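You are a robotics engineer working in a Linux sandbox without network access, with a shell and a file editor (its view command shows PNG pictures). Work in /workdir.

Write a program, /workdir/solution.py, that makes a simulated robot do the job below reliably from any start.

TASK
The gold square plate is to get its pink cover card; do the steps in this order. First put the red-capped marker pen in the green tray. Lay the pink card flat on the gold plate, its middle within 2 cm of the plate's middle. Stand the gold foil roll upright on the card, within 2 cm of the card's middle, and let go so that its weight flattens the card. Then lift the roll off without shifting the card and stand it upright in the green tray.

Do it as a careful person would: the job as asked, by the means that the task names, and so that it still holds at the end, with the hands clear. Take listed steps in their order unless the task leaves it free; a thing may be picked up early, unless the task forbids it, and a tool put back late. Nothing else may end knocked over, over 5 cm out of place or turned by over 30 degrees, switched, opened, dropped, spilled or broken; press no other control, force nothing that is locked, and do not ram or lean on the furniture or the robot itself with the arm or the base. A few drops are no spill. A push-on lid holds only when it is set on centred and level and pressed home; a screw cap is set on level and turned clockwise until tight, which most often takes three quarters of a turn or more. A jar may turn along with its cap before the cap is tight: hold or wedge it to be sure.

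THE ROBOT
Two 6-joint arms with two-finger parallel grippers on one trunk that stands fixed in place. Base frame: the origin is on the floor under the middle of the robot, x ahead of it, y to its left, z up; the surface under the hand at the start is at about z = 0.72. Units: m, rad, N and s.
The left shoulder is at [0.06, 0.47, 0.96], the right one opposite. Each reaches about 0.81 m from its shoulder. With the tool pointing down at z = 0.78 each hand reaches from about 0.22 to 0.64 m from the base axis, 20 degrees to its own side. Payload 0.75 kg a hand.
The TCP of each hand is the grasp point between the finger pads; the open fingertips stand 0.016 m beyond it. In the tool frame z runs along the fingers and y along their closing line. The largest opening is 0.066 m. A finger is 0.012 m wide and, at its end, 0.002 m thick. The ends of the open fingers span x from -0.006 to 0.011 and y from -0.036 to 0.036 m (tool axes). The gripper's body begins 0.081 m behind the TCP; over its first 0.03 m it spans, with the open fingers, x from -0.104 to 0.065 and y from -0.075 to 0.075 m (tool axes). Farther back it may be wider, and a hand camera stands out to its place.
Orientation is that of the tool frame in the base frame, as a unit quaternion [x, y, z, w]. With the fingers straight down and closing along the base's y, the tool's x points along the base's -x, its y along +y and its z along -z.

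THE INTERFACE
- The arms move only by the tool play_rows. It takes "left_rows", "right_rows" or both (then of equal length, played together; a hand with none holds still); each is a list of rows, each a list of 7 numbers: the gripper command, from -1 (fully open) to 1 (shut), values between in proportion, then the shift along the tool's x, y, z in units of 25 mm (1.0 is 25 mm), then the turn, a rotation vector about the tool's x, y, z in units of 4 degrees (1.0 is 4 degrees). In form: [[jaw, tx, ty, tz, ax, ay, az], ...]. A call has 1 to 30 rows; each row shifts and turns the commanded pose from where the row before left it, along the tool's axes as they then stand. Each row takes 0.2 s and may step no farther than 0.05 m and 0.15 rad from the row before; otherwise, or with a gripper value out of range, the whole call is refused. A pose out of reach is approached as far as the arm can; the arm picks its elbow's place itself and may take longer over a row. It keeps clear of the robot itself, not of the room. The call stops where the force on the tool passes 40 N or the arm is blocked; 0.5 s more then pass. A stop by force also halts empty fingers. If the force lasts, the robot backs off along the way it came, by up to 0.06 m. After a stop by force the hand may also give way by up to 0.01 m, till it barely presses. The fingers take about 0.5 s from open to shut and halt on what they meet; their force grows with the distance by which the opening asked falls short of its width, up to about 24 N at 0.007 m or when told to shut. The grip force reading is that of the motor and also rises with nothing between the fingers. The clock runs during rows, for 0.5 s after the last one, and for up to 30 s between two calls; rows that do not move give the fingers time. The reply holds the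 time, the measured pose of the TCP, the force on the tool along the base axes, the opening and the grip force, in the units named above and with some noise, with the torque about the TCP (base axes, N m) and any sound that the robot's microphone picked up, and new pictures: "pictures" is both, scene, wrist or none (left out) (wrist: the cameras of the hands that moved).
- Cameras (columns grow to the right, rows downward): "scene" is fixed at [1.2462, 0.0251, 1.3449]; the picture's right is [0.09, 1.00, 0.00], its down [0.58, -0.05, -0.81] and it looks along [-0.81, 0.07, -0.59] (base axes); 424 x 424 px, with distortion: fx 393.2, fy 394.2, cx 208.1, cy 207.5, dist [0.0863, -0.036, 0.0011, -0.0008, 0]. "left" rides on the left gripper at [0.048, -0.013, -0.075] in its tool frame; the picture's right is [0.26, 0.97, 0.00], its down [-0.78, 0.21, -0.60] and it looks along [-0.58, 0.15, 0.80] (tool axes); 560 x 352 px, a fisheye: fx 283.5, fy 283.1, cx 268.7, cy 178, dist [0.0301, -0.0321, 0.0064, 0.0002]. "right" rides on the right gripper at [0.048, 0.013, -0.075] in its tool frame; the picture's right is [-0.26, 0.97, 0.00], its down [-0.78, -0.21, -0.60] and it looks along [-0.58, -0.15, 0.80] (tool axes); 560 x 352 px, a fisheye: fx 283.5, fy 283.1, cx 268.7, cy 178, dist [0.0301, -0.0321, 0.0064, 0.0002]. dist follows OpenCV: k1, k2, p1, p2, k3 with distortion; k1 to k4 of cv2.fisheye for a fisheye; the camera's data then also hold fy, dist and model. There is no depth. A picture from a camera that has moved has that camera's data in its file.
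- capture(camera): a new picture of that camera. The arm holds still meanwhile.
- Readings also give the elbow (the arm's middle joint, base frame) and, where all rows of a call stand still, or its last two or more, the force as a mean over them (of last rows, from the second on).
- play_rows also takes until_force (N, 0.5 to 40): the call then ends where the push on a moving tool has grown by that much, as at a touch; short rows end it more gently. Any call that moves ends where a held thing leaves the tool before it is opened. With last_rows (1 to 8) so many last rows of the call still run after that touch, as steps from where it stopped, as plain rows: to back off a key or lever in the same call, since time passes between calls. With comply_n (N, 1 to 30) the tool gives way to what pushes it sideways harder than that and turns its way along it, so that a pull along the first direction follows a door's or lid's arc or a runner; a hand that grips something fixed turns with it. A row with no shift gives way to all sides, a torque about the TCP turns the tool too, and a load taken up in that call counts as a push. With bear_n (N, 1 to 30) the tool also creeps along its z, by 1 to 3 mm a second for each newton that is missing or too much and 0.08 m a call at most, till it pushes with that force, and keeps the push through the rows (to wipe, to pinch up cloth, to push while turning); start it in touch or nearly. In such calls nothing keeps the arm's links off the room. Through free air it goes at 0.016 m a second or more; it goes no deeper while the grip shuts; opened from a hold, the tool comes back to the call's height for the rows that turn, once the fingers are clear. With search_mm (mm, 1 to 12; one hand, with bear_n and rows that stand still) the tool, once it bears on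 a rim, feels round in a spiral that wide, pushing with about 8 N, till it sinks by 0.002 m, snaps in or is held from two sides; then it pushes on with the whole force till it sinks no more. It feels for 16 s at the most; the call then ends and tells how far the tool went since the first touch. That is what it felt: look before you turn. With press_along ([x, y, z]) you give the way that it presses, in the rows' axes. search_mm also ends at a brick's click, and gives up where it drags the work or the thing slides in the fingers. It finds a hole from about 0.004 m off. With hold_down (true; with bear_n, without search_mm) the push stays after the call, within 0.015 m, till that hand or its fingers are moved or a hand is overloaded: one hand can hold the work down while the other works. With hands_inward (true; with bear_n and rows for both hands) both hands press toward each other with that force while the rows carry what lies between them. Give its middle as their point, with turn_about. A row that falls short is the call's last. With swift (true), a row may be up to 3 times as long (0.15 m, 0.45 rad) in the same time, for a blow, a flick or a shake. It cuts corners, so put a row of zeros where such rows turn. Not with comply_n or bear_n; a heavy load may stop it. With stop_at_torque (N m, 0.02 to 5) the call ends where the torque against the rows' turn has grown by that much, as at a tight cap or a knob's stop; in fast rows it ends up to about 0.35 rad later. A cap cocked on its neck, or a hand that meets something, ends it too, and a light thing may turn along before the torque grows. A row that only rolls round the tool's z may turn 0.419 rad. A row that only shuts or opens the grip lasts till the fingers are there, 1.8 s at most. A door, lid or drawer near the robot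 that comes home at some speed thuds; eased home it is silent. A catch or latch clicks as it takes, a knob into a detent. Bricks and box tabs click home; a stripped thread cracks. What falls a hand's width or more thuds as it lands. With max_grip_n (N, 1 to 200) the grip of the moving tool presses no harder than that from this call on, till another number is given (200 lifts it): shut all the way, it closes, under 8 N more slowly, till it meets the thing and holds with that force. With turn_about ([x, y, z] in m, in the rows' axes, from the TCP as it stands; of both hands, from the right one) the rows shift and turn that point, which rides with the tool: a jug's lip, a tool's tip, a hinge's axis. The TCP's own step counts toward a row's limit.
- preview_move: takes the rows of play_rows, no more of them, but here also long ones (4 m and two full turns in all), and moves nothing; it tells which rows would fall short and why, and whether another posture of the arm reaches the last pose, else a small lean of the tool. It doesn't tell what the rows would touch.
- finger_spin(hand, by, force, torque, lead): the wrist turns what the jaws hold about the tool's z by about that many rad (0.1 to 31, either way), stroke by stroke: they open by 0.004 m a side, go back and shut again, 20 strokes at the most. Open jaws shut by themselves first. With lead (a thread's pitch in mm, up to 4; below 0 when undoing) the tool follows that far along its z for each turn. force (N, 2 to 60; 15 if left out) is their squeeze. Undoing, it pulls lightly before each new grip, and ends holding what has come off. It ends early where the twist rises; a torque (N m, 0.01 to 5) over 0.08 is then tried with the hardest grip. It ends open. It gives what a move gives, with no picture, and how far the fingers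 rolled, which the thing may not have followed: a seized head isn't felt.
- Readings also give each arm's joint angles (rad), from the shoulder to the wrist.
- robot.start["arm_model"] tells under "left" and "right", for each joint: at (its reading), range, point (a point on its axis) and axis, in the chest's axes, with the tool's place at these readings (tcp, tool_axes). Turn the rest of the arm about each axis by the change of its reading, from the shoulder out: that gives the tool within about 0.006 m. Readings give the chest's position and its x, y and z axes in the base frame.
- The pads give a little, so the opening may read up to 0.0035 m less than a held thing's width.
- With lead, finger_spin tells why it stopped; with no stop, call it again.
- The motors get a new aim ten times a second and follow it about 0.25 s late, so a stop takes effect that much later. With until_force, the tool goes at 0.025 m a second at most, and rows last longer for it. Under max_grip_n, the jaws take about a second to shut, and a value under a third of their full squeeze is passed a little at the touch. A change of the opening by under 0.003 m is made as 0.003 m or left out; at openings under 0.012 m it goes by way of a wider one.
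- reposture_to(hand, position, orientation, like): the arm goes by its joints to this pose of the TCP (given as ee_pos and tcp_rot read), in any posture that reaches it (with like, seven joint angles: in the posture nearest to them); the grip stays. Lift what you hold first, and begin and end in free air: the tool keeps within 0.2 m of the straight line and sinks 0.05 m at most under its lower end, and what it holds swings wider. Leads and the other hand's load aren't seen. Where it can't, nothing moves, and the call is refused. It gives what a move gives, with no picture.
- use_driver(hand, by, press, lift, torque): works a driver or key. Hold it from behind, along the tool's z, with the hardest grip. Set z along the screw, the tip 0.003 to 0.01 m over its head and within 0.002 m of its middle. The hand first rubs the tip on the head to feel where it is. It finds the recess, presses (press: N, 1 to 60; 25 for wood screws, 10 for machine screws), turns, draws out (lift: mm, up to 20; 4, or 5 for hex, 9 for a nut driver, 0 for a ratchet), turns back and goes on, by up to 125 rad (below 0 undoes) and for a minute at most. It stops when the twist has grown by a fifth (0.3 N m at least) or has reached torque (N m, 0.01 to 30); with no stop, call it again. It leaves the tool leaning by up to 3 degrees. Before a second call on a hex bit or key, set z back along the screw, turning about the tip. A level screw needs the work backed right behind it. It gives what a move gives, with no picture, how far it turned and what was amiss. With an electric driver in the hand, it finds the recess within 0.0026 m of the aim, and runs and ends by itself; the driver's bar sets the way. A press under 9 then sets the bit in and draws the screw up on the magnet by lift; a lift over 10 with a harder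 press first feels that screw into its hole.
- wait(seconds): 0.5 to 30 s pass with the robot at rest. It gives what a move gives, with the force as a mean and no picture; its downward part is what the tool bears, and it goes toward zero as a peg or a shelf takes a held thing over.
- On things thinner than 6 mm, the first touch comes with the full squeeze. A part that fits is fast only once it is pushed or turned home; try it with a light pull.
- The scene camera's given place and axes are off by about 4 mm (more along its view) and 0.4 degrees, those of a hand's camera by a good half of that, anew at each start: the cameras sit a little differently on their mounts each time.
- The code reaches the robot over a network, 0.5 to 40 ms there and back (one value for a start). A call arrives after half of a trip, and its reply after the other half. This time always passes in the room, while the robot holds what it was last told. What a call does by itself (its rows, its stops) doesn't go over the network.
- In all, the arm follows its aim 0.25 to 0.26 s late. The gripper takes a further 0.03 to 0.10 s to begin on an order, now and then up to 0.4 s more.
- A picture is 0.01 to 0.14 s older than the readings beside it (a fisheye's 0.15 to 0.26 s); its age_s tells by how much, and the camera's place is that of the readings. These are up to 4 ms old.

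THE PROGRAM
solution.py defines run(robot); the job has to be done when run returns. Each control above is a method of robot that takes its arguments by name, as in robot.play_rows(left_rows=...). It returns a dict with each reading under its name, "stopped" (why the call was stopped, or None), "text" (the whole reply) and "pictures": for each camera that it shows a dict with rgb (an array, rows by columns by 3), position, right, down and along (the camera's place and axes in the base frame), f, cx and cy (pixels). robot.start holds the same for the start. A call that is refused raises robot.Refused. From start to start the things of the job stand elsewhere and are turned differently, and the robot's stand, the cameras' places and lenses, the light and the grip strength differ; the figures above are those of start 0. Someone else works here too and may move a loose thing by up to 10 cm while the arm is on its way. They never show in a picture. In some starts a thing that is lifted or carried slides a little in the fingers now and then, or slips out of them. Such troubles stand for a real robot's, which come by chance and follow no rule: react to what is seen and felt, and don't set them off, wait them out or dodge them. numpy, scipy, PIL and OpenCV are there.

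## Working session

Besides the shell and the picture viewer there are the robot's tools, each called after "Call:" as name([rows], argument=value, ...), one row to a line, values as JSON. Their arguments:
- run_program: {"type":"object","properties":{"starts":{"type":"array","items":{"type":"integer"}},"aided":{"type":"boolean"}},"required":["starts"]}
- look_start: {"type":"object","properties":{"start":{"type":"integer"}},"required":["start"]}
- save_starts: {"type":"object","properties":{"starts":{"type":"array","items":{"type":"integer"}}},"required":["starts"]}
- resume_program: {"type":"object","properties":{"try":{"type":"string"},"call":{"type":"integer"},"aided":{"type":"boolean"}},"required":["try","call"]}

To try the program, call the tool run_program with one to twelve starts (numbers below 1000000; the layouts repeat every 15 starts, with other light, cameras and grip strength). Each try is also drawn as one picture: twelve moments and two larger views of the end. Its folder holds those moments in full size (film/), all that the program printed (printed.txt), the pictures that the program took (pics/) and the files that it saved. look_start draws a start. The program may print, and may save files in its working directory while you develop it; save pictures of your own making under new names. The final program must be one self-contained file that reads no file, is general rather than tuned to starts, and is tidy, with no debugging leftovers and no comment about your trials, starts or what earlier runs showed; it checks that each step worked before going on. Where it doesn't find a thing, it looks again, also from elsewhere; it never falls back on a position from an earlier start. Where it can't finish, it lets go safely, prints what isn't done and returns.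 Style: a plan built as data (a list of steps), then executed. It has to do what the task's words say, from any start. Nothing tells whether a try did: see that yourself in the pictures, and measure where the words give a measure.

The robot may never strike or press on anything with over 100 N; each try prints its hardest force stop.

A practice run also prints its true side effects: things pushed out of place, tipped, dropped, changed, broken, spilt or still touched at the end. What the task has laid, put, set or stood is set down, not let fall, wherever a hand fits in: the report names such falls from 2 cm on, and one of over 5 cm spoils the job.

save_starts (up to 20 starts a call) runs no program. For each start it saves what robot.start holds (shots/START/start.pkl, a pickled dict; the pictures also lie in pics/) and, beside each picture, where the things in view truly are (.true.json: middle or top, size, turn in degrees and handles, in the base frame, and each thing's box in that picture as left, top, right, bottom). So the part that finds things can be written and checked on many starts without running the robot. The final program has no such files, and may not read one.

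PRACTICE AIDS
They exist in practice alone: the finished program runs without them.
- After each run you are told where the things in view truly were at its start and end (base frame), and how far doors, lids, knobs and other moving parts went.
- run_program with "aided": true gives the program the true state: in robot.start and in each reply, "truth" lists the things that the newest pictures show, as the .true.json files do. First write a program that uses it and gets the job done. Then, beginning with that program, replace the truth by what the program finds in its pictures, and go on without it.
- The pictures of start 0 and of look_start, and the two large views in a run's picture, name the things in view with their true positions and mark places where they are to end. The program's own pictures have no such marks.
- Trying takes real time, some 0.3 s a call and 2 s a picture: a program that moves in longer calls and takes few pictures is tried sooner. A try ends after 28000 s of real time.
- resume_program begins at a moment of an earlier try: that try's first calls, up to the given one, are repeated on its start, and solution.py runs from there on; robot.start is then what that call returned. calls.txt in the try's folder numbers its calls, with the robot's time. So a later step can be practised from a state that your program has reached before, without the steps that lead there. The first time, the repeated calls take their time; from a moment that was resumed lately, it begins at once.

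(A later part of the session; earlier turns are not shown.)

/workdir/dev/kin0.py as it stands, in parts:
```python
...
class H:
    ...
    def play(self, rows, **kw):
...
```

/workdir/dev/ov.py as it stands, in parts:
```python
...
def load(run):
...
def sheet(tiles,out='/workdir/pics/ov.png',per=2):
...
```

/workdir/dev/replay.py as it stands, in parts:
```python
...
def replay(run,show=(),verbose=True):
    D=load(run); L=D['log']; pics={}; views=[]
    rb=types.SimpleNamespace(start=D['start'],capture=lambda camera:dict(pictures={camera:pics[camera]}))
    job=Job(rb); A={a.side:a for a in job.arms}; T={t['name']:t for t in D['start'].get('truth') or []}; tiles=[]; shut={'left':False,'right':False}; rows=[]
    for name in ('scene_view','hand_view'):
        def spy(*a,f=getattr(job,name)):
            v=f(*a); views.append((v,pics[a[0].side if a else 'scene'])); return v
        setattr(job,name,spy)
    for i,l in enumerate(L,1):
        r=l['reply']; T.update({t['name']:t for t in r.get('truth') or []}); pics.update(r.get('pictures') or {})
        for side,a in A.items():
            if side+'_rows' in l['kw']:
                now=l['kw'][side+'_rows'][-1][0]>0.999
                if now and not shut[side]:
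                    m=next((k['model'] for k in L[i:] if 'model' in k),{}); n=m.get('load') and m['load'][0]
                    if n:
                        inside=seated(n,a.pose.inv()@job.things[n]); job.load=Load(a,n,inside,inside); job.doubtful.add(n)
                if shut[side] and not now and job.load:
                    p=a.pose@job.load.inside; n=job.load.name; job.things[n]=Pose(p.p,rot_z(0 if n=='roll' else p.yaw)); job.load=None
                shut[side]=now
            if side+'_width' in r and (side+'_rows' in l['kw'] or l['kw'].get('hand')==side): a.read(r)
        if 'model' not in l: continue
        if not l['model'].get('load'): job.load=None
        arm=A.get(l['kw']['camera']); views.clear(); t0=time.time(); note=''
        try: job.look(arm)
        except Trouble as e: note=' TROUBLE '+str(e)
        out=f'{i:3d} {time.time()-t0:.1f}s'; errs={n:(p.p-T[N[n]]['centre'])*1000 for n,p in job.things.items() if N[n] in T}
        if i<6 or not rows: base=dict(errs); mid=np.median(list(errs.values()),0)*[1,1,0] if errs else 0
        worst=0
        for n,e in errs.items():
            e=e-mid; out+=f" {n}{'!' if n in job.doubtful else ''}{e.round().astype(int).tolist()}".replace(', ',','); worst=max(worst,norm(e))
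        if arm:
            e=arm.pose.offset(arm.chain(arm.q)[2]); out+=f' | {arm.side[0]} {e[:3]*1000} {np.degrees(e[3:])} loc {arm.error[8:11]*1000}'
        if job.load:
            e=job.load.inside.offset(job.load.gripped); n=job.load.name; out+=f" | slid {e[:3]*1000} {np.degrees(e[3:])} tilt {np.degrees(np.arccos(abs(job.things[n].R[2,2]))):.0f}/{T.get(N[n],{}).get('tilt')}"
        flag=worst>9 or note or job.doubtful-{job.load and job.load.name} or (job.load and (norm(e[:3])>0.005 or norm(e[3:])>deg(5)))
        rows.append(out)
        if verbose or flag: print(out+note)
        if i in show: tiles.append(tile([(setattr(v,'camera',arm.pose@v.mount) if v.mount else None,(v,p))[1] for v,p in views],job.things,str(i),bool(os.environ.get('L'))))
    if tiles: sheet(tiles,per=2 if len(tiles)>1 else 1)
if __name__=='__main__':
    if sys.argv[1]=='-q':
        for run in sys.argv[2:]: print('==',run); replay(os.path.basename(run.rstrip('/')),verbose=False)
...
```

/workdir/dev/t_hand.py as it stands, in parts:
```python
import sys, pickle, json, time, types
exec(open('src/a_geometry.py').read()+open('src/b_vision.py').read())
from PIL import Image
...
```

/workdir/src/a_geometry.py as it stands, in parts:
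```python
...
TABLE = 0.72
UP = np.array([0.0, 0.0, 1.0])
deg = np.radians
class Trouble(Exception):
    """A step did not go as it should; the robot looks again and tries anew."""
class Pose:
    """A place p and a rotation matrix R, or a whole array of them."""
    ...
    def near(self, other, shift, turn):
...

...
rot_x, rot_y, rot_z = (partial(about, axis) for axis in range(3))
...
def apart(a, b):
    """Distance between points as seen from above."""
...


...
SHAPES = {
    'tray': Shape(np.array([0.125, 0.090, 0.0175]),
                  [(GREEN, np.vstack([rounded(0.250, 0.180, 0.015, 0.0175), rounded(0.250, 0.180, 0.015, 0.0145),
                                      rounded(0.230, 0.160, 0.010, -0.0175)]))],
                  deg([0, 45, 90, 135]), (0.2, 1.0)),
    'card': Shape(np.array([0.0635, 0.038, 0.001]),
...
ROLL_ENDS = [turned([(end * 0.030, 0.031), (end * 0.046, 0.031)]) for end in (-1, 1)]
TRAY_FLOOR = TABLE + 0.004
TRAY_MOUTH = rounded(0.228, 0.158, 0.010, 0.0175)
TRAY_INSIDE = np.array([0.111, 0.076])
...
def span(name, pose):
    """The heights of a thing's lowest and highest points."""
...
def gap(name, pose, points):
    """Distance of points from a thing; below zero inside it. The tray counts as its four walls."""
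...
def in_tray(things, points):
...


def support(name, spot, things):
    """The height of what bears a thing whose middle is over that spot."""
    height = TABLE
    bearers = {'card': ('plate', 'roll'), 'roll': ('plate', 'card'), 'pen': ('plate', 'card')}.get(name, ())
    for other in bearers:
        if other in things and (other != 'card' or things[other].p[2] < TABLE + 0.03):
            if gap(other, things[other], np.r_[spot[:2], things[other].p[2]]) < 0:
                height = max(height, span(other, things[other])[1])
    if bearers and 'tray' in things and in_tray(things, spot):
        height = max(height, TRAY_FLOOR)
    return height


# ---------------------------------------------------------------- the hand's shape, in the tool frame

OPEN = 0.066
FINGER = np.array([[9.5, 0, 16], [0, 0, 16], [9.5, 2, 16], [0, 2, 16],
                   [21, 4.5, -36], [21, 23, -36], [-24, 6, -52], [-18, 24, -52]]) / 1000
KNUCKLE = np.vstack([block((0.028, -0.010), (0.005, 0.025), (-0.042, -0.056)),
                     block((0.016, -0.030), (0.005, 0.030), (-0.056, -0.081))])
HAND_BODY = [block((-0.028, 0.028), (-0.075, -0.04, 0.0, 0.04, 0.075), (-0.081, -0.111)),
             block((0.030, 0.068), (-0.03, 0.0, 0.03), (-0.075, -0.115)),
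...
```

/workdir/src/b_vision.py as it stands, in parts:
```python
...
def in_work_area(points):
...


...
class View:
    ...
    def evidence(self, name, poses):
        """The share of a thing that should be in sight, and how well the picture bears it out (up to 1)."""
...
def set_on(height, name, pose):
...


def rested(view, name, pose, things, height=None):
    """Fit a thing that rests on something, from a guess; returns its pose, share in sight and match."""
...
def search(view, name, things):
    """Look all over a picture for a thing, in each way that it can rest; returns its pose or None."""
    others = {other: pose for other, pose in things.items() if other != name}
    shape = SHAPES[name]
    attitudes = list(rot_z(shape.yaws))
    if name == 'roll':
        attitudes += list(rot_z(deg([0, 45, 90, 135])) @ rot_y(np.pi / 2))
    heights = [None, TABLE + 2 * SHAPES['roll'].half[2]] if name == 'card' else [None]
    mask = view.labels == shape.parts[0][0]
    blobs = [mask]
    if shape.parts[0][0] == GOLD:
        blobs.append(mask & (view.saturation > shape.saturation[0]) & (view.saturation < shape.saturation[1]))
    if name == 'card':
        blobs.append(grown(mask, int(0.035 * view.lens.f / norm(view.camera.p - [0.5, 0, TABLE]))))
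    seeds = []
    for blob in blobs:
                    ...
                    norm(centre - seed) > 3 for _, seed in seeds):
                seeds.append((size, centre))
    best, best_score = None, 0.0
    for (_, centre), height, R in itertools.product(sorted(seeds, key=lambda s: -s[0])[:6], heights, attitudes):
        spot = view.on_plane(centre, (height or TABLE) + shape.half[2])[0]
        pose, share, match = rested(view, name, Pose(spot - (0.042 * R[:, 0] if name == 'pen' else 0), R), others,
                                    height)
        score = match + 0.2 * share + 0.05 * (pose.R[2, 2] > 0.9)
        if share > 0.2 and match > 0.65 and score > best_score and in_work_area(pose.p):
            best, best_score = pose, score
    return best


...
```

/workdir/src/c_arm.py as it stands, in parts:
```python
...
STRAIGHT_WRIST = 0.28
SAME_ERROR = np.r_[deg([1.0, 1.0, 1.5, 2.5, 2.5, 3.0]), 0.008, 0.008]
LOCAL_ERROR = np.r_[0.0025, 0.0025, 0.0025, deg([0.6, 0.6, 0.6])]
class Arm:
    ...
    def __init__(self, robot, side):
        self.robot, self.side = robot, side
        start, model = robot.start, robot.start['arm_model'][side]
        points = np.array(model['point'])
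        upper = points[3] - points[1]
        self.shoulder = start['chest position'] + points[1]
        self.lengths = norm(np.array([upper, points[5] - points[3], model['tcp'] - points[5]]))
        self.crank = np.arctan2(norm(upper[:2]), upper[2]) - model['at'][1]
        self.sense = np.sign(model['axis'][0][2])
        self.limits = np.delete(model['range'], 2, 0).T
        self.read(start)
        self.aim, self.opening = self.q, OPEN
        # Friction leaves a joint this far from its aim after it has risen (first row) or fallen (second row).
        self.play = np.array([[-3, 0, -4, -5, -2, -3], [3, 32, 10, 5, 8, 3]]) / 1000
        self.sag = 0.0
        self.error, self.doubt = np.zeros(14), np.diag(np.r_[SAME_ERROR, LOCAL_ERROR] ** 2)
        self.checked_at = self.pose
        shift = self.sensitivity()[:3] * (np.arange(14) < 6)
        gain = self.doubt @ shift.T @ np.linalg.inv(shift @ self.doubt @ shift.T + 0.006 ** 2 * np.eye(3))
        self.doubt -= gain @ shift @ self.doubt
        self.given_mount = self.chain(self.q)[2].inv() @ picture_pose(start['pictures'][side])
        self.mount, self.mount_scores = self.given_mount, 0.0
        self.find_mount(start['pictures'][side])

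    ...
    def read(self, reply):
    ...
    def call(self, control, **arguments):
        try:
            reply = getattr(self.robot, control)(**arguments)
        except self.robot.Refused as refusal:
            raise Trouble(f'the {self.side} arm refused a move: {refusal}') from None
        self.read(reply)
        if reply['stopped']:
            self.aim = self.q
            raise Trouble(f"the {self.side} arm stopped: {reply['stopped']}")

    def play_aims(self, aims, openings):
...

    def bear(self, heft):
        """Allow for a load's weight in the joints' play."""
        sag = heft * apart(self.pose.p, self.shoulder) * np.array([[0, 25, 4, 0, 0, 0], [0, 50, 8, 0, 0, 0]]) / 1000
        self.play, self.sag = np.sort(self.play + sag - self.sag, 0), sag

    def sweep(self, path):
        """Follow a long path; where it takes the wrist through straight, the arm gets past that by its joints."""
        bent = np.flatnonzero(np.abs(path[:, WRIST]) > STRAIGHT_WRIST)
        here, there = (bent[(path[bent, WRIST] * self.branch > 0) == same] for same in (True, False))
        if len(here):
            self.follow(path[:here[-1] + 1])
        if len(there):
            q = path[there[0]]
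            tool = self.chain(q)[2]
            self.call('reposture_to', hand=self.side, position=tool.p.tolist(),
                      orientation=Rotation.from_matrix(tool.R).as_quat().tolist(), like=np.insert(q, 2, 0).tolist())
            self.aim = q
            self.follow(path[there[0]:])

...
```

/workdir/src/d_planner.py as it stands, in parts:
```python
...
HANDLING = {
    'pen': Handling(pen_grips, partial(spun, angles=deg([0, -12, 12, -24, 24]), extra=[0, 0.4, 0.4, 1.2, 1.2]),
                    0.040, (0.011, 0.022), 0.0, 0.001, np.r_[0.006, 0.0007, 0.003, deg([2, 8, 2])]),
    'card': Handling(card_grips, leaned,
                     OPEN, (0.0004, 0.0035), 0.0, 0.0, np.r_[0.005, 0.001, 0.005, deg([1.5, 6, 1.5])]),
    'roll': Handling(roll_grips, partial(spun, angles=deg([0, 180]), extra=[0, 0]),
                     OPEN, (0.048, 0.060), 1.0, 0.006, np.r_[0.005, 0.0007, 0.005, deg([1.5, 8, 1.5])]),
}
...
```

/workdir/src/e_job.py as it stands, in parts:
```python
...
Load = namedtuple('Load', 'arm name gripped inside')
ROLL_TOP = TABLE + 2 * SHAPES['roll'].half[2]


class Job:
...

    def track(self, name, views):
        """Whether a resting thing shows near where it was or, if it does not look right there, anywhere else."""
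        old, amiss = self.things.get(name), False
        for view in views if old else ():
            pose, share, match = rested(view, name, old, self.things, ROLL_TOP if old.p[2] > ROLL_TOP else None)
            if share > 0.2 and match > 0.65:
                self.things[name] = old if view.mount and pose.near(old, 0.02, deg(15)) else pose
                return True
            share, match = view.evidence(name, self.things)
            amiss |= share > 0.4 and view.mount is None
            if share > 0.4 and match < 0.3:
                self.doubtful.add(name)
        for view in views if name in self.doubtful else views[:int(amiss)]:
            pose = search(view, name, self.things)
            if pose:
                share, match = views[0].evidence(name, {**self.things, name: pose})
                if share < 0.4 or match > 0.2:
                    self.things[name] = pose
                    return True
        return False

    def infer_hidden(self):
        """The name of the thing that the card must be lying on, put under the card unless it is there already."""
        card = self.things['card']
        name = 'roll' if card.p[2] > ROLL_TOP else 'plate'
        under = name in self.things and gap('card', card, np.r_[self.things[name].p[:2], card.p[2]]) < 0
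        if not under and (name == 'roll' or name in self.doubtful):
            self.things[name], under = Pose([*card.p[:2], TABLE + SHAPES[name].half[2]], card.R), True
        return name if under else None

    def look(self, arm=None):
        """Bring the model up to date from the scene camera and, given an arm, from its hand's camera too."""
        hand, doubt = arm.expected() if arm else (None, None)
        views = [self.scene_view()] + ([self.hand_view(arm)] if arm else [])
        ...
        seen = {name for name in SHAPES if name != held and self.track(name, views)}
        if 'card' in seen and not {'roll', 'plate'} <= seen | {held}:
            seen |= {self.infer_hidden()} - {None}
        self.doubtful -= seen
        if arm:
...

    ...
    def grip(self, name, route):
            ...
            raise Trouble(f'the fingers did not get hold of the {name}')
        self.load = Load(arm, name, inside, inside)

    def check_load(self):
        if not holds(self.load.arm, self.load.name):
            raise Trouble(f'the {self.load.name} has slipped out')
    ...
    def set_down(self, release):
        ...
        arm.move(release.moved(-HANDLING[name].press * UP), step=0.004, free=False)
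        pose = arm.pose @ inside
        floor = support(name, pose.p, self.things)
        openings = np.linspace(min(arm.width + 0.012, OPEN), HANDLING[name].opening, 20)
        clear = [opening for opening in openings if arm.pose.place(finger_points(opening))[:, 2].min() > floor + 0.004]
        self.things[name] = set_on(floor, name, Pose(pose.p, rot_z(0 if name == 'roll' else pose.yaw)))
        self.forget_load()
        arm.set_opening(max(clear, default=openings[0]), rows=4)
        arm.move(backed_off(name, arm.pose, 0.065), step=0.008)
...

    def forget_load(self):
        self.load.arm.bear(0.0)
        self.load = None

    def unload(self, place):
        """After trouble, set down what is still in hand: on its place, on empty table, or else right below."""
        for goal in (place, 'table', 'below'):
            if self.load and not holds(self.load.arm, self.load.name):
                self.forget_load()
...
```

```bash
cd /workdir && python3 - <<'E'
p='src/a_geometry.py'; s=open(p).read()
old=s[s.index("def support(name"):s.index("# ---------------------------------------------------------------- the hand's shape")]
new='''def support(name, spot, things):
    """The height of the table, or of what lies on it and would bear a thing whose middle is over that spot."""
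    height = TABLE
    bearers = {'card': ('plate',), 'roll': ('plate', 'card'), 'pen': ('plate', 'card')}.get(name, ())
    for other in set(bearers) & set(things):
        if things[other].p[2] < TABLE + 0.02 and gap(other, things[other], np.r_[spot[:2], things[other].p[2]]) < 0:
            height = max(height, span(other, things[other])[1])
    if bearers and 'tray' in things and in_tray(things, spot):
        height = max(height, TRAY_FLOOR)
    return height


def on_roll(name, pose):
    return name == 'card' and abs(pose.p[2] - ROLL_TOP) < 0.005


def roll_under(card, things):
    return gap('card', card, things['roll'].p + SHAPES['roll'].half[2] * UP) < 0.004


'''
s=s.replace(old,new)
s=s.replace("TRAY_FLOOR = TABLE + 0.004\n","ROLL_TOP = TABLE + 2 * SHAPES['roll'].half[2]\nTRAY_FLOOR = TABLE + 0.004\n")
open(p,'w').write(s)

p='src/b_vision.py'; s=open(p).read()
s=s.replace("heights = [None, TABLE + 2 * SHAPES['roll'].half[2]] if name == 'card' else [None]","heights = [None, ROLL_TOP] if name == 'card' else [None]")
s=s.replace('''        if share > 0.2 and match > 0.65 and score > best_score and in_work_area(pose.p):
''','''        borne = height is None or 'roll' not in things or roll_under(pose, things)
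        if share > 0.2 and match > 0.65 and score > best_score and borne and in_work_area(pose.p):
''')
open(p,'w').write(s)

p='src/e_job.py'; s=open(p).read()
s=s.replace("ROLL_TOP = TABLE + 2 * SHAPES['roll'].half[2]\n","")
old=s[s.index("    def track(self"):s.index("    def look(self")]
new='''    def track(self, name, views):
        """Whether a resting thing shows near where it was or, if it does not look right there, anywhere else."""
        old, amiss = self.things.get(name), False
        raised = old and on_roll(name, old)
        for view in views if old else ():
            pose, share, match = rested(view, name, old, self.things, ROLL_TOP if raised else None)
            if share > 0.2 and match > 0.65:
                self.things[name] = old if view.mount and pose.near(old, 0.02, deg(15)) else pose
                return True
            share, match = view.evidence(name, self.things)
            amiss |= share > 0.4 and view.mount is None
            if share > 0.4 and match < 0.3:
                self.doubtful.add(name)
        things = {other: pose for other, pose in self.things.items() if not (raised and other == 'roll')}
        for view in views if name in self.doubtful else views[:int(amiss)]:
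            pose = search(view, name, things)
            if pose:
                share, match = views[0].evidence(name, {**self.things, name: pose})
                if share < 0.4 or match > 0.2:
                    self.things[name] = pose
                    return True
        return False

    def infer_hidden(self, name):
        """Whether a thing that does not show is under the card, where it is put if it has to be there."""
        card = self.things['card']
        under = name in self.things and gap('card', card, np.r_[self.things[name].p[:2], card.p[2]]) < 0
        if not under and (name == 'roll' or name in self.doubtful):
            self.things[name], under = Pose([*card.p[:2], TABLE + SHAPES[name].half[2]], card.R), True
        return under

'''
s=s.replace(old,new)
s=s.replace('''        if 'card' in seen and not {'roll', 'plate'} <= seen | {held}:
            seen |= {self.infer_hidden()} - {None}
''','''        if 'card' in seen:
            bearer = 'roll' if on_roll('card', self.things['card']) else 'plate'
            if bearer not in seen | {held} and self.infer_hidden(bearer):
                seen.add(bearer)
''')
s=s.replace('''        self.things[name] = set_on(floor, name, Pose(pose.p, rot_z(0 if name == 'roll' else pose.yaw)))
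        self.forget_load()
''','''        self.forget_load()
''')
s=s.replace('''        pose = arm.pose @ inside
        floor = support(name, pose.p, self.things)
        openings''','''        floor = support(name, (arm.pose @ inside).p, self.things)
        openings''')
s=s.replace('''    def forget_load(self):
        self.load.arm.bear(0.0)
        self.load = None
''','''    def forget_load(self):
        """From now on the load is looked for where it comes to rest under the hand."""
        arm, name, _, inside = self.load
        pose = arm.pose @ inside
        pose = Pose(pose.p, rot_z(0 if name == 'roll' else pose.yaw))
        self.things[name], self.load = set_on(support(name, pose.p, self.things), name, pose), None
        arm.unburden()
''')
s=s.replace('''        self.load = Load(arm, name, inside, inside)
''','''        self.load = Load(arm, name, inside, inside)
        self.doubtful.add(name)
        arm.burden(HANDLING[name].heft)
''')
s=s.replace('''        self.doubtful.add(name)
        arm.bear(HANDLING[name].heft)
''','')
open(p,'w').write(s)

p='src/c_arm.py'; s=open(p).read()
old=s[s.index("    def bear(self"):s.index("    def sweep(self")]
new='''    def burden(self, heft):
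        """Allow for a load's weight in the joints' play."""
        self.bare_play = self.play
        self.play = self.play + heft * apart(self.pose.p, self.shoulder) * LOAD_PLAY

    def unburden(self):
        self.play = self.bare_play

'''
s=s.replace(old,new)
s=s.replace('''        # Friction leaves a joint this far from its aim after it has risen (first row) or fallen (second row).
        self.play = np.array([[-3, 0, -4, -5, -2, -3], [3, 32, 10, 5, 8, 3]]) / 1000
        self.sag = 0.0
''','''        self.play = self.bare_play = BARE_PLAY.copy()
''')
s=s.replace('''SAME_ERROR = ''','''# Friction and weight leave a joint this far from its aim after it has risen (first row) or fallen (second row).
BARE_PLAY = np.array([[-3, 3, -4, -5, -2, -3], [3, 35, 10, 5, 8, 3]]) / 1000
LOAD_PLAY = np.array([[0, 22, 4, 0, 0, 0], [0, 45, 8, 0, 0, 0]]) / 1000
SAME_ERROR = ''',1)
s=s.replace('''        if reply['stopped']:
            self.aim = self.q
            raise Trouble(f"the {self.side} arm stopped: {reply['stopped']}")
''','''        if reply['stopped'] or 'out of reach' in reply['text']:
            self.aim = self.q
            raise Trouble(f"the {self.side} arm stopped: {reply['stopped'] or 'out of reach'}")
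''')
open(p,'w').write(s)
p='src/d_planner.py'; s=open(p).read()
s=s.replace("OPEN, (0.048, 0.060), 1.0, 0.006,","OPEN, (0.048, 0.060), 1.0, 0.004,")
open(p,'w').write(s)
p='dev/replay.py'; s=open(p).read()
s=s.replace("p=a.pose@job.load.inside; n=job.load.name; job.things[n]=Pose(p.p,rot_z(0 if n=='roll' else p.yaw)); job.load=None","job.forget_load()")
s=s.replace("if not l['model'].get('load'): job.load=None","if not l['model'].get('load') and job.load: job.forget_load()")
s=s.replace("if verbose or flag: print(out+note)","if (verbose or flag) and i<=int(os.environ.get('UPTO',999)): print(out+note)")
s=s.replace("    for i,l in enumerate(L,1):\n","    for i,l in enumerate(L[:int(os.environ.get('UPTO',999))],1):\n")
open(p,'w').write(s)
E
(UPTO=97 python3 dev/replay.py -q 009_start0 009_start3 | cut -c1-230 > /tmp/r0.txt & UPTO=142 python3 dev/replay.py -q 009_start2 009_start4 | cut -c1-230 > /tmp/r1.txt; wait; cat /tmp/r0.txt /tmp/r1.txt); L=1 python3 dev/replay.py 009_start2 131 134 >/dev/null; cp pics/ov.png pics/a.png; python3 dev/replay.py 009_start2 131 134; python3 -c "
from PIL import Image; import numpy as np
Image.fromarray(np.vstack([np.array(Image.open('pics/a.png')),np.array(Image.open('pics/ov.png'))])).save('pics/ov.png')"
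```

```text
== 009_start0
== 009_start3
 25 0.2s tray[1,2,1] card[-1,0,0] roll[-1,-1,1] plate[0,0,1] pen![-11,-27,-24] | r [ 6.3 -2.3 -2.4] [-0.1  2.1 -1.6] loc [-0.5  2.2  0.2] | slid [-39.4  -2.   10.8] [-0.8 11.6  7.4] tilt 12/2
 28 0.2s tray[2,1,1] card[-1,0,0] roll[-1,-1,1] plate[0,0,1] pen![1,-30,-4] | r [ 7.8 -4.5 -1.1] [-0.   1.8 -2. ] loc [0.2 1.  1.2] | slid [-33.4  -0.8   1.8] [-1.5 17.8  6.9] tilt 13/17
 31 0.2s tray[2,1,1] card[-1,0,0] roll[-1,-1,1] plate[0,0,1] pen![8,-29,-1] | r [ 7.2 -3.9 -1.2] [-0.1  1.9 -2.1] loc [-0.2  1.2  0.9] | slid [-33.3  -0.8   0.7] [-0.2 16.5  7.1] tilt 11/21
 92 0.2s tray[1,0,1] card[0,0,0] roll![-1,1,-1] plate[-6,10,0] pen[2,-4,0] | l [ 1.4  1.7 -4.5] [0.8 3.2 0.9] loc [ 0.1 -0.2  1. ] | slid [1.3 0.4 0.4] [-0.2 -0.8  0.1] tilt 1/0
 95 0.2s tray[1,1,1] card[-8,-8,0] roll![0,2,-1] plate[0,1,1] pen[2,-3,0] | l [ 2.4  4.5 -5.4] [1.3 3.  0.8] loc [ 0.1  1.1 -0.1] | slid [ 1.   0.4 -0.8] [ 0.   0.2 -0. ] tilt 1/1
== 009_start2
134 0.2s tray[1,-3,1] card[1,2,0] roll![4,-1,2] plate[1,-2,0] pen[-1,-2,0] | r [-2.   5.   0.4] [ 0.6 -0.1 -1.1] loc [-0.9 -0.8 -0. ] | slid [-1.8 -0.4  4.9] [ 0.2 -6.8 -0. ] tilt 7/2
== 009_start4
 40 0.2s tray[4,-1,1] card[-1,-1,0] roll[-1,0,1] plate[2,-1,1] pen![3,-1,0] | l [-2.1  5.4 -1.2] [-0.  -1.6  1.1] loc [-0.5  0.4 -0.3] | slid [-2.6  0.7 -5.9] [-0.  -2.9  0.1] tilt 12/78
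 70 0.2s tray[4,0,1] card[-1,-1,0] roll[-1,0,1] plate[1,-1,1] pen![3,7,-3] | r [-0.1  1.3  2.7] [-0.9  2.8 -1.2] loc [-0.8 -0.3  1.5] | slid [-9.6 -1.2  4.7] [0.8 1.4 0.2] tilt 2/72
 74 0.2s tray[3,-3,1] card[-1,-1,0] roll[-1,0,1] plate[1,-2,1] pen![-9,2,-5] | r [0.9 4.3 4.3] [-0.3  2.3 -1.3] loc [0.6 0.  0.2] | slid [-9.8 -1.1  5.8] [ 0.9  1.  -0. ] tilt 1/73
134 0.2s tray[1,-3,1] card[1,2,0] roll![4,-1,2] plate[1,-2,0] pen[-1,-2,0] | r [-2.   5.   0.4] [ 0.6 -0.1 -1.1] loc [-0.9 -0.8 -0. ] | slid [-1.8 -0.4  4.9] [ 0.2 -6.8 -0. ] tilt 7/2
```

View /workdir/pics/ov.png

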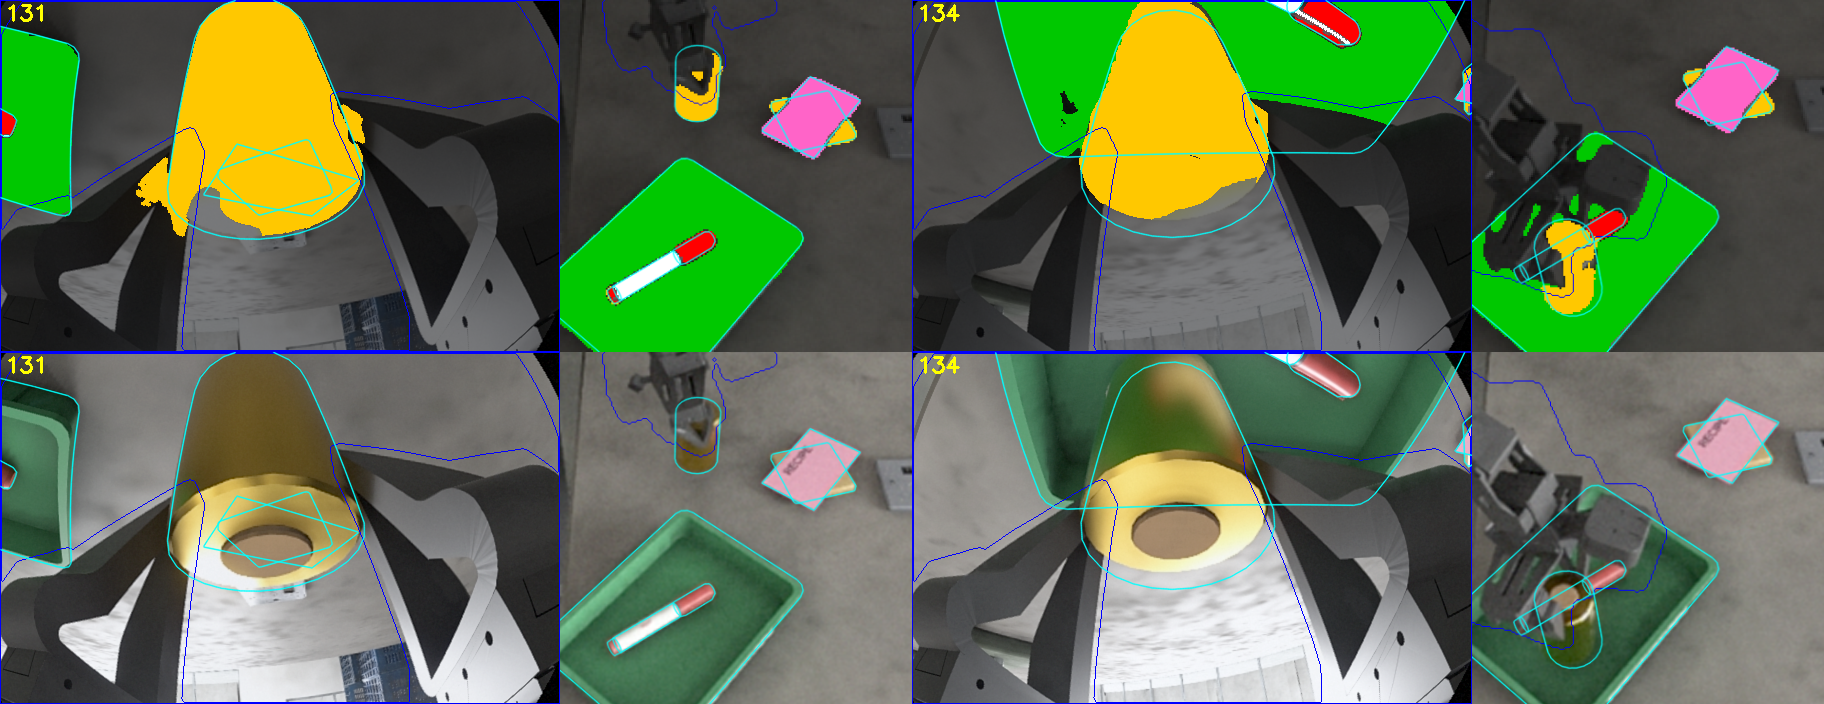

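```bash
cd /workdir && sed -n 8,24p runs/009_start3/printed.txt | cut -c1-250; UPTO=40 python3 dev/replay.py 009_start3 22 25 28 31 >/dev/null; cp pics/ov.png pics/a.png;  UPTO=80 python3 dev/replay.py 009_start4 67 70 >/dev/null;  python3 -c "
from PIL import Image; import numpy as np
Image.fromarray(np.vstack([np.array(Image.open('pics/a.png')),np.array(Image.open('pics/ov.png'))])).save('pics/ov.png')"; grep -n "look" runs/009_start4/printed.txt | sed -n 12,22p | cut -c1-250
```

```text
   10  20.0 look 0.2s tray[4,1,1] card[3,0,0] roll[4,-1,1] plate[5,2,1] pen[6,1,0] | right off [ 7.2 -6.7 -2.8] [-0.8  1.  -1.5] loc [ 0.6 -0.4 -0.1]
   11  22.1 move right to [435.  35. 779.] err [-0.6  2.2 -0.5] [0.  0.2 0. ] w 40.2/0.0 play [-8. -8. 19. -0.]
   13  22.1 look 0.2s tray[4,1,1] card[3,0,0] roll[3,0,1] plate[5,1,1] pen[6,0,0] | right off [ 8.3 -7.  -2.2] [-0.7  1.4 -1.5] loc [ 0.8 -0.4  0.2]
   15  25.1 move right to [438.  52. 738.] err [ 0.9 -0.4  0.2] [-0.2 -0.3 -0.1] w 40.2/0.1 play [-14.  -4.  17.   8.]
   17  25.1 look 0.2s tray[5,1,1] card[3,0,0] roll[4,-1,1] plate[5,1,1] pen[6,0,0] | right off [ 9.4 -7.3 -2.1] [-0.6  1.7 -1.7] loc [ 1.  -0.3  0.1]
   18  26.3 move right to [438.  53. 738.] err [ 0.7 -0.1  0.4] [ 0.1  0.2 -0.2] w 40.2/0.1 play [-14.  -6.  17.   7.]
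   19  28.4 jaw 0 -> 15.4/33.3
   20  29.9 move right to [438.  53. 764.] err [ -2.3  -3.4 -12.8] [-1.2  0.4  0.4] w 15.4/32.3 play [-8. -8. 28.  6.]
   22  29.9 look 0.2s tray[5,-3,1] card[3,0,0] roll[4,-1,1] plate[4,1,1] pen![5,0,-2] | right off [ 9.3 -6.9 -1.8] [-0.7  1.8 -1.4] loc [ 0.8 -0.   0.3] | slid [ 0.1 -0.2  1.2] [-0.1  0.9  0.8] tilt 2
   23  34.6 travel 0.0s right to [ 605. -124.  769.] dip 66 err [-3.6  3.3 -1.1] [0.3 0.6 0.1] q [0.56, 1.0, 0.99, 0.12, 0.72, 2.42] w 15.4
   25  34.6 look 0.2s tray[5,3,1] card[3,0,0] roll[3,-1,1] plate[4,0,1] pen![-7,-27,-24] | right off [ 6.3 -2.3 -2.4] [-0.1  2.1 -1.6] loc [-0.5  2.2  0.2] | slid [-39.4  -2.   10.8] [-0.8 11.6  7.4] tilt 2
   26  37.3 travel 0.0s right to [ 621. -130.  785.] dip 65 err [-0.1 -0.5 -0.9] [ 0.4  0.3 -0.4] q [0.58, 1.0, 0.92, -0.15, 0.78, 2.22] w 15.4
   28  37.3 look 0.2s tray[6,1,1] card[3,0,0] roll[3,-1,1] plate[4,0,1] pen![5,-30,-4] | right off [ 7.8 -4.5 -1.1] [-0.   1.8 -2. ] loc [0.2 1.  1.2] | slid [-33.4  -0.8   1.8] [-1.5 17.8  6.9] tilt 17
   29  39.4 travel 0.0s right to [ 619. -137.  773.] dip 68 err [0.  3.7 2.7] [ 0.9  0.1 -0.2] q [0.58, 1.03, 0.9, -0.12, 0.8, 1.96] w 15.4
   31  39.4 look 0.2s tray[6,1,1] card[3,0,0] roll[4,0,1] plate[4,0,1] pen![12,-29,-1] | right off [ 7.2 -3.9 -1.2] [-0.1  1.9 -2.1] loc [-0.2  1.2  0.9] | slid [-33.3  -0.8   0.7] [-0.2 16.5  7.1] tilt 21
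   32  41.0 move right to [ 619. -137.  759.] err [0.4 1.2 0.6] [ 0.2 -0.3 -0. ] w 15.4/33.3 play [-9. -9. 28.  3.]
   33  42.8 move right to [ 619. -137.  746.] err [3.5 0.5 7.7] [ 0.3 -1.   0.3] w 15.4/32.8 play [-9. -9. 28.  3.]
33:   49  68.9 look 0.2s tray[2,5,1] card[-3,9,0] roll[-2,10,1] plate[0,9,1] pen[0,10,-1] | left off [-2.2  5.  -1.2] [-0.5 -1.9  1. ] loc [-0.7  0.2 -1. ]
35:   53  78.4 look 0.1s tray[2,9,1] card[-3,9,0] roll[-2,10,1] plate[0,8,1] pen[-1,8,-1]
38:   56  84.7 look 0.3s tray[2,8,1] card[-2,10,0] roll[-2,9,0] plate[-1,9,1] pen[-1,8,-1] | right off [1.8 2.4 1.3] [-1.1  2.4 -1.2] loc [0.5 0.5 0.9]
40:   59  86.2 look 0.2s tray[2,8,1] card[-2,10,0] roll[-2,9,0] plate[0,9,1] pen[0,8,-1] | right off [1.6 2.8 0.8] [-1.2  2.7 -1.2] loc [0.3 0.6 0.6]
42:   63  88.7 look 0.2s tray[2,10,1] card[-3,9,0] roll[-2,9,0] plate[-1,9,1] pen[0,8,-1] | right off [1.2 2.9 1.6] [-1.   2.6 -1.2] loc [0.  0.6 1.1]
44:   66  91.0 look 0.2s tray[2,10,1] card[-3,9,0] roll[-2,9,0] plate[-1,10,1] pen[-1,8,-1] | right off [1.5 2.3 2.5] [-1.   2.5 -1.1] loc [0.1 0.2 1.5]
47:   70  94.3 look 0.2s tray[2,10,1] card[-3,9,0] roll[-2,10,1] plate[-1,9,1] pen![1,17,-3] | right off [-0.1  1.3  2.7] [-0.9  2.8 -1.2] loc [-0.8 -0.3  1.5] | slid [-9.6 -1.2  4.7] [0.8 1.4 0.2] tilt 72
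49:   74 102.5 look 0.2s tray[1,7,1] card[-3,9,0] roll[-2,10,1] plate[-1,8,1] pen![-11,12,-5] | right off [0.9 4.3 4.3] [-0.3  2.3 -1.3] loc [0.6 0.  0.2] | slid [-9.8 -1.1  5.8] [ 0.9  1.  -0. ] tilt 73
54:   81 111.1 look 0.3s tray[1,8,1] card[-3,9,0] roll[-2,10,1] plate[0,9,1] pen[1,9,-1] | right off [1.  5.5 3.1] [-0.6  2.4 -1.1] loc [ 0.8  0.8 -0.6]
56:   85 120.4 look 0.3s tray[2,9,1] card[-3,9,0] roll[-2,10,1] plate[0,8,1] pen[1,9,-1]
59:   90 134.3 look 0.4s tray[2,9,1] card[-2,10,0] roll[-3,9,0] plate[0,8,1] pen[1,9,-1] | left off [-10.4  11.6   7.7] [ 1.1 -1.6  1.4] loc [-0.   1.1 -0.2]Traceback (most recent call last):
  File "<string>", line 3, in <module>
    Image.fromarray(np.vstack([np.array(Image.open('pics/a.png')),np.array(Image.open('pics/ov.png'))])).save('pics/ov.png')
                    ~~~~~~~~~^^^^^^^^^^^^^^^^^^^^^^^^^^^^^^^^^^^^^^^^^^^^^^^^^^^^^^^^^^^^^^^^^^^^^^^^^^
    return _nx.concatenate(arrs, 0, dtype=dtype, casting=casting)
           ~~~~~~~~~~~~~~~^^^^^^^^^^^^^^^^^^^^^^^^^^^^^^^^^^^^^^^
ValueError: all the input array dimensions except for the concatenation axis must match exactly, but along dimension 1, the array at index 0 has size 1824 and the array at index 1 has size 912
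```

View /workdir/pics/ov.png

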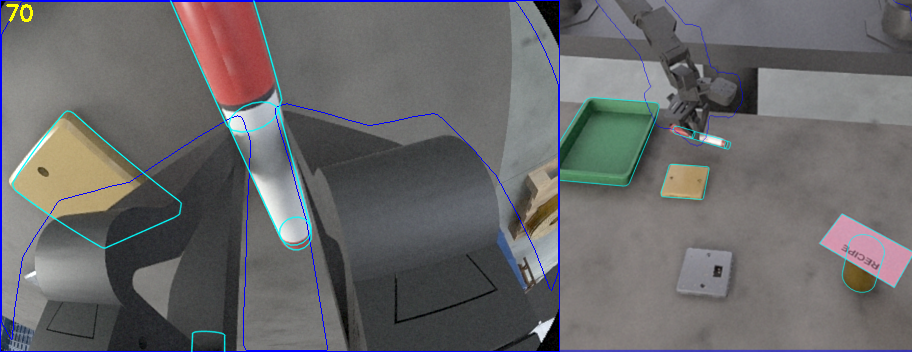

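```bash
cd /workdir && cat > dev/multi.py <<'E'
"""multi.py RUN:idx,idx ... : replayed looks, plain and labelled side by side"""
import sys; args=sys.argv[1:]
exec(open('/workdir/dev/replay.py').read().split("if __name__=='__main__':\n    if sys.argv[1]=='-q'")[0])
_tile=tile; ALL=[]
def tile(views,things,tag,labels=False):
    ALL.extend([_tile(views,things,RUN[4:]+' '+tag,False),_tile(views,things,tag,True)]); return ALL[-1]
for a in args:
    RUN,idx=a.split(':'); idx=[int(i) for i in idx.split(',')]; os.environ['UPTO']=str(max(idx)); replay(RUN,idx,False)
sheet(ALL)
E
python3 dev/multi.py 009_start3:22,25,31 009_start4:70 | cut -c1-220
```

```text
 25 0.2s tray[1,2,1] card[-1,0,0] roll[-1,-1,1] plate[0,0,1] pen![-11,-27,-24] | r [ 6.3 -2.3 -2.4] [-0.1  2.1 -1.6] loc [-0.5  2.2  0.2] | slid [-39.4  -2.   10.8] [-0.8 11.6  7.4] tilt 12/2
 28 0.2s tray[2,1,1] card[-1,0,0] roll[-1,-1,1] plate[0,0,1] pen![1,-30,-4] | r [ 7.8 -4.5 -1.1] [-0.   1.8 -2. ] loc [0.2 1.  1.2] | slid [-33.4  -0.8   1.8] [-1.5 17.8  6.9] tilt 13/17
 31 0.2s tray[2,1,1] card[-1,0,0] roll[-1,-1,1] plate[0,0,1] pen![8,-29,-1] | r [ 7.2 -3.9 -1.2] [-0.1  1.9 -2.1] loc [-0.2  1.2  0.9] | slid [-33.3  -0.8   0.7] [-0.2 16.5  7.1] tilt 11/21
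 40 0.2s tray[4,-1,1] card[-1,-1,0] roll[-1,0,1] plate[2,-1,1] pen![3,-1,0] | l [-2.1  5.4 -1.2] [-0.  -1.6  1.1] loc [-0.5  0.4 -0.3] | slid [-2.6  0.7 -5.9] [-0.  -2.9  0.1] tilt 12/78
 70 0.2s tray[4,0,1] card[-1,-1,0] roll[-1,0,1] plate[1,-1,1] pen![3,7,-3] | r [-0.1  1.3  2.7] [-0.9  2.8 -1.2] loc [-0.8 -0.3  1.5] | slid [-9.6 -1.2  4.7] [0.8 1.4 0.2] tilt 2/72
```

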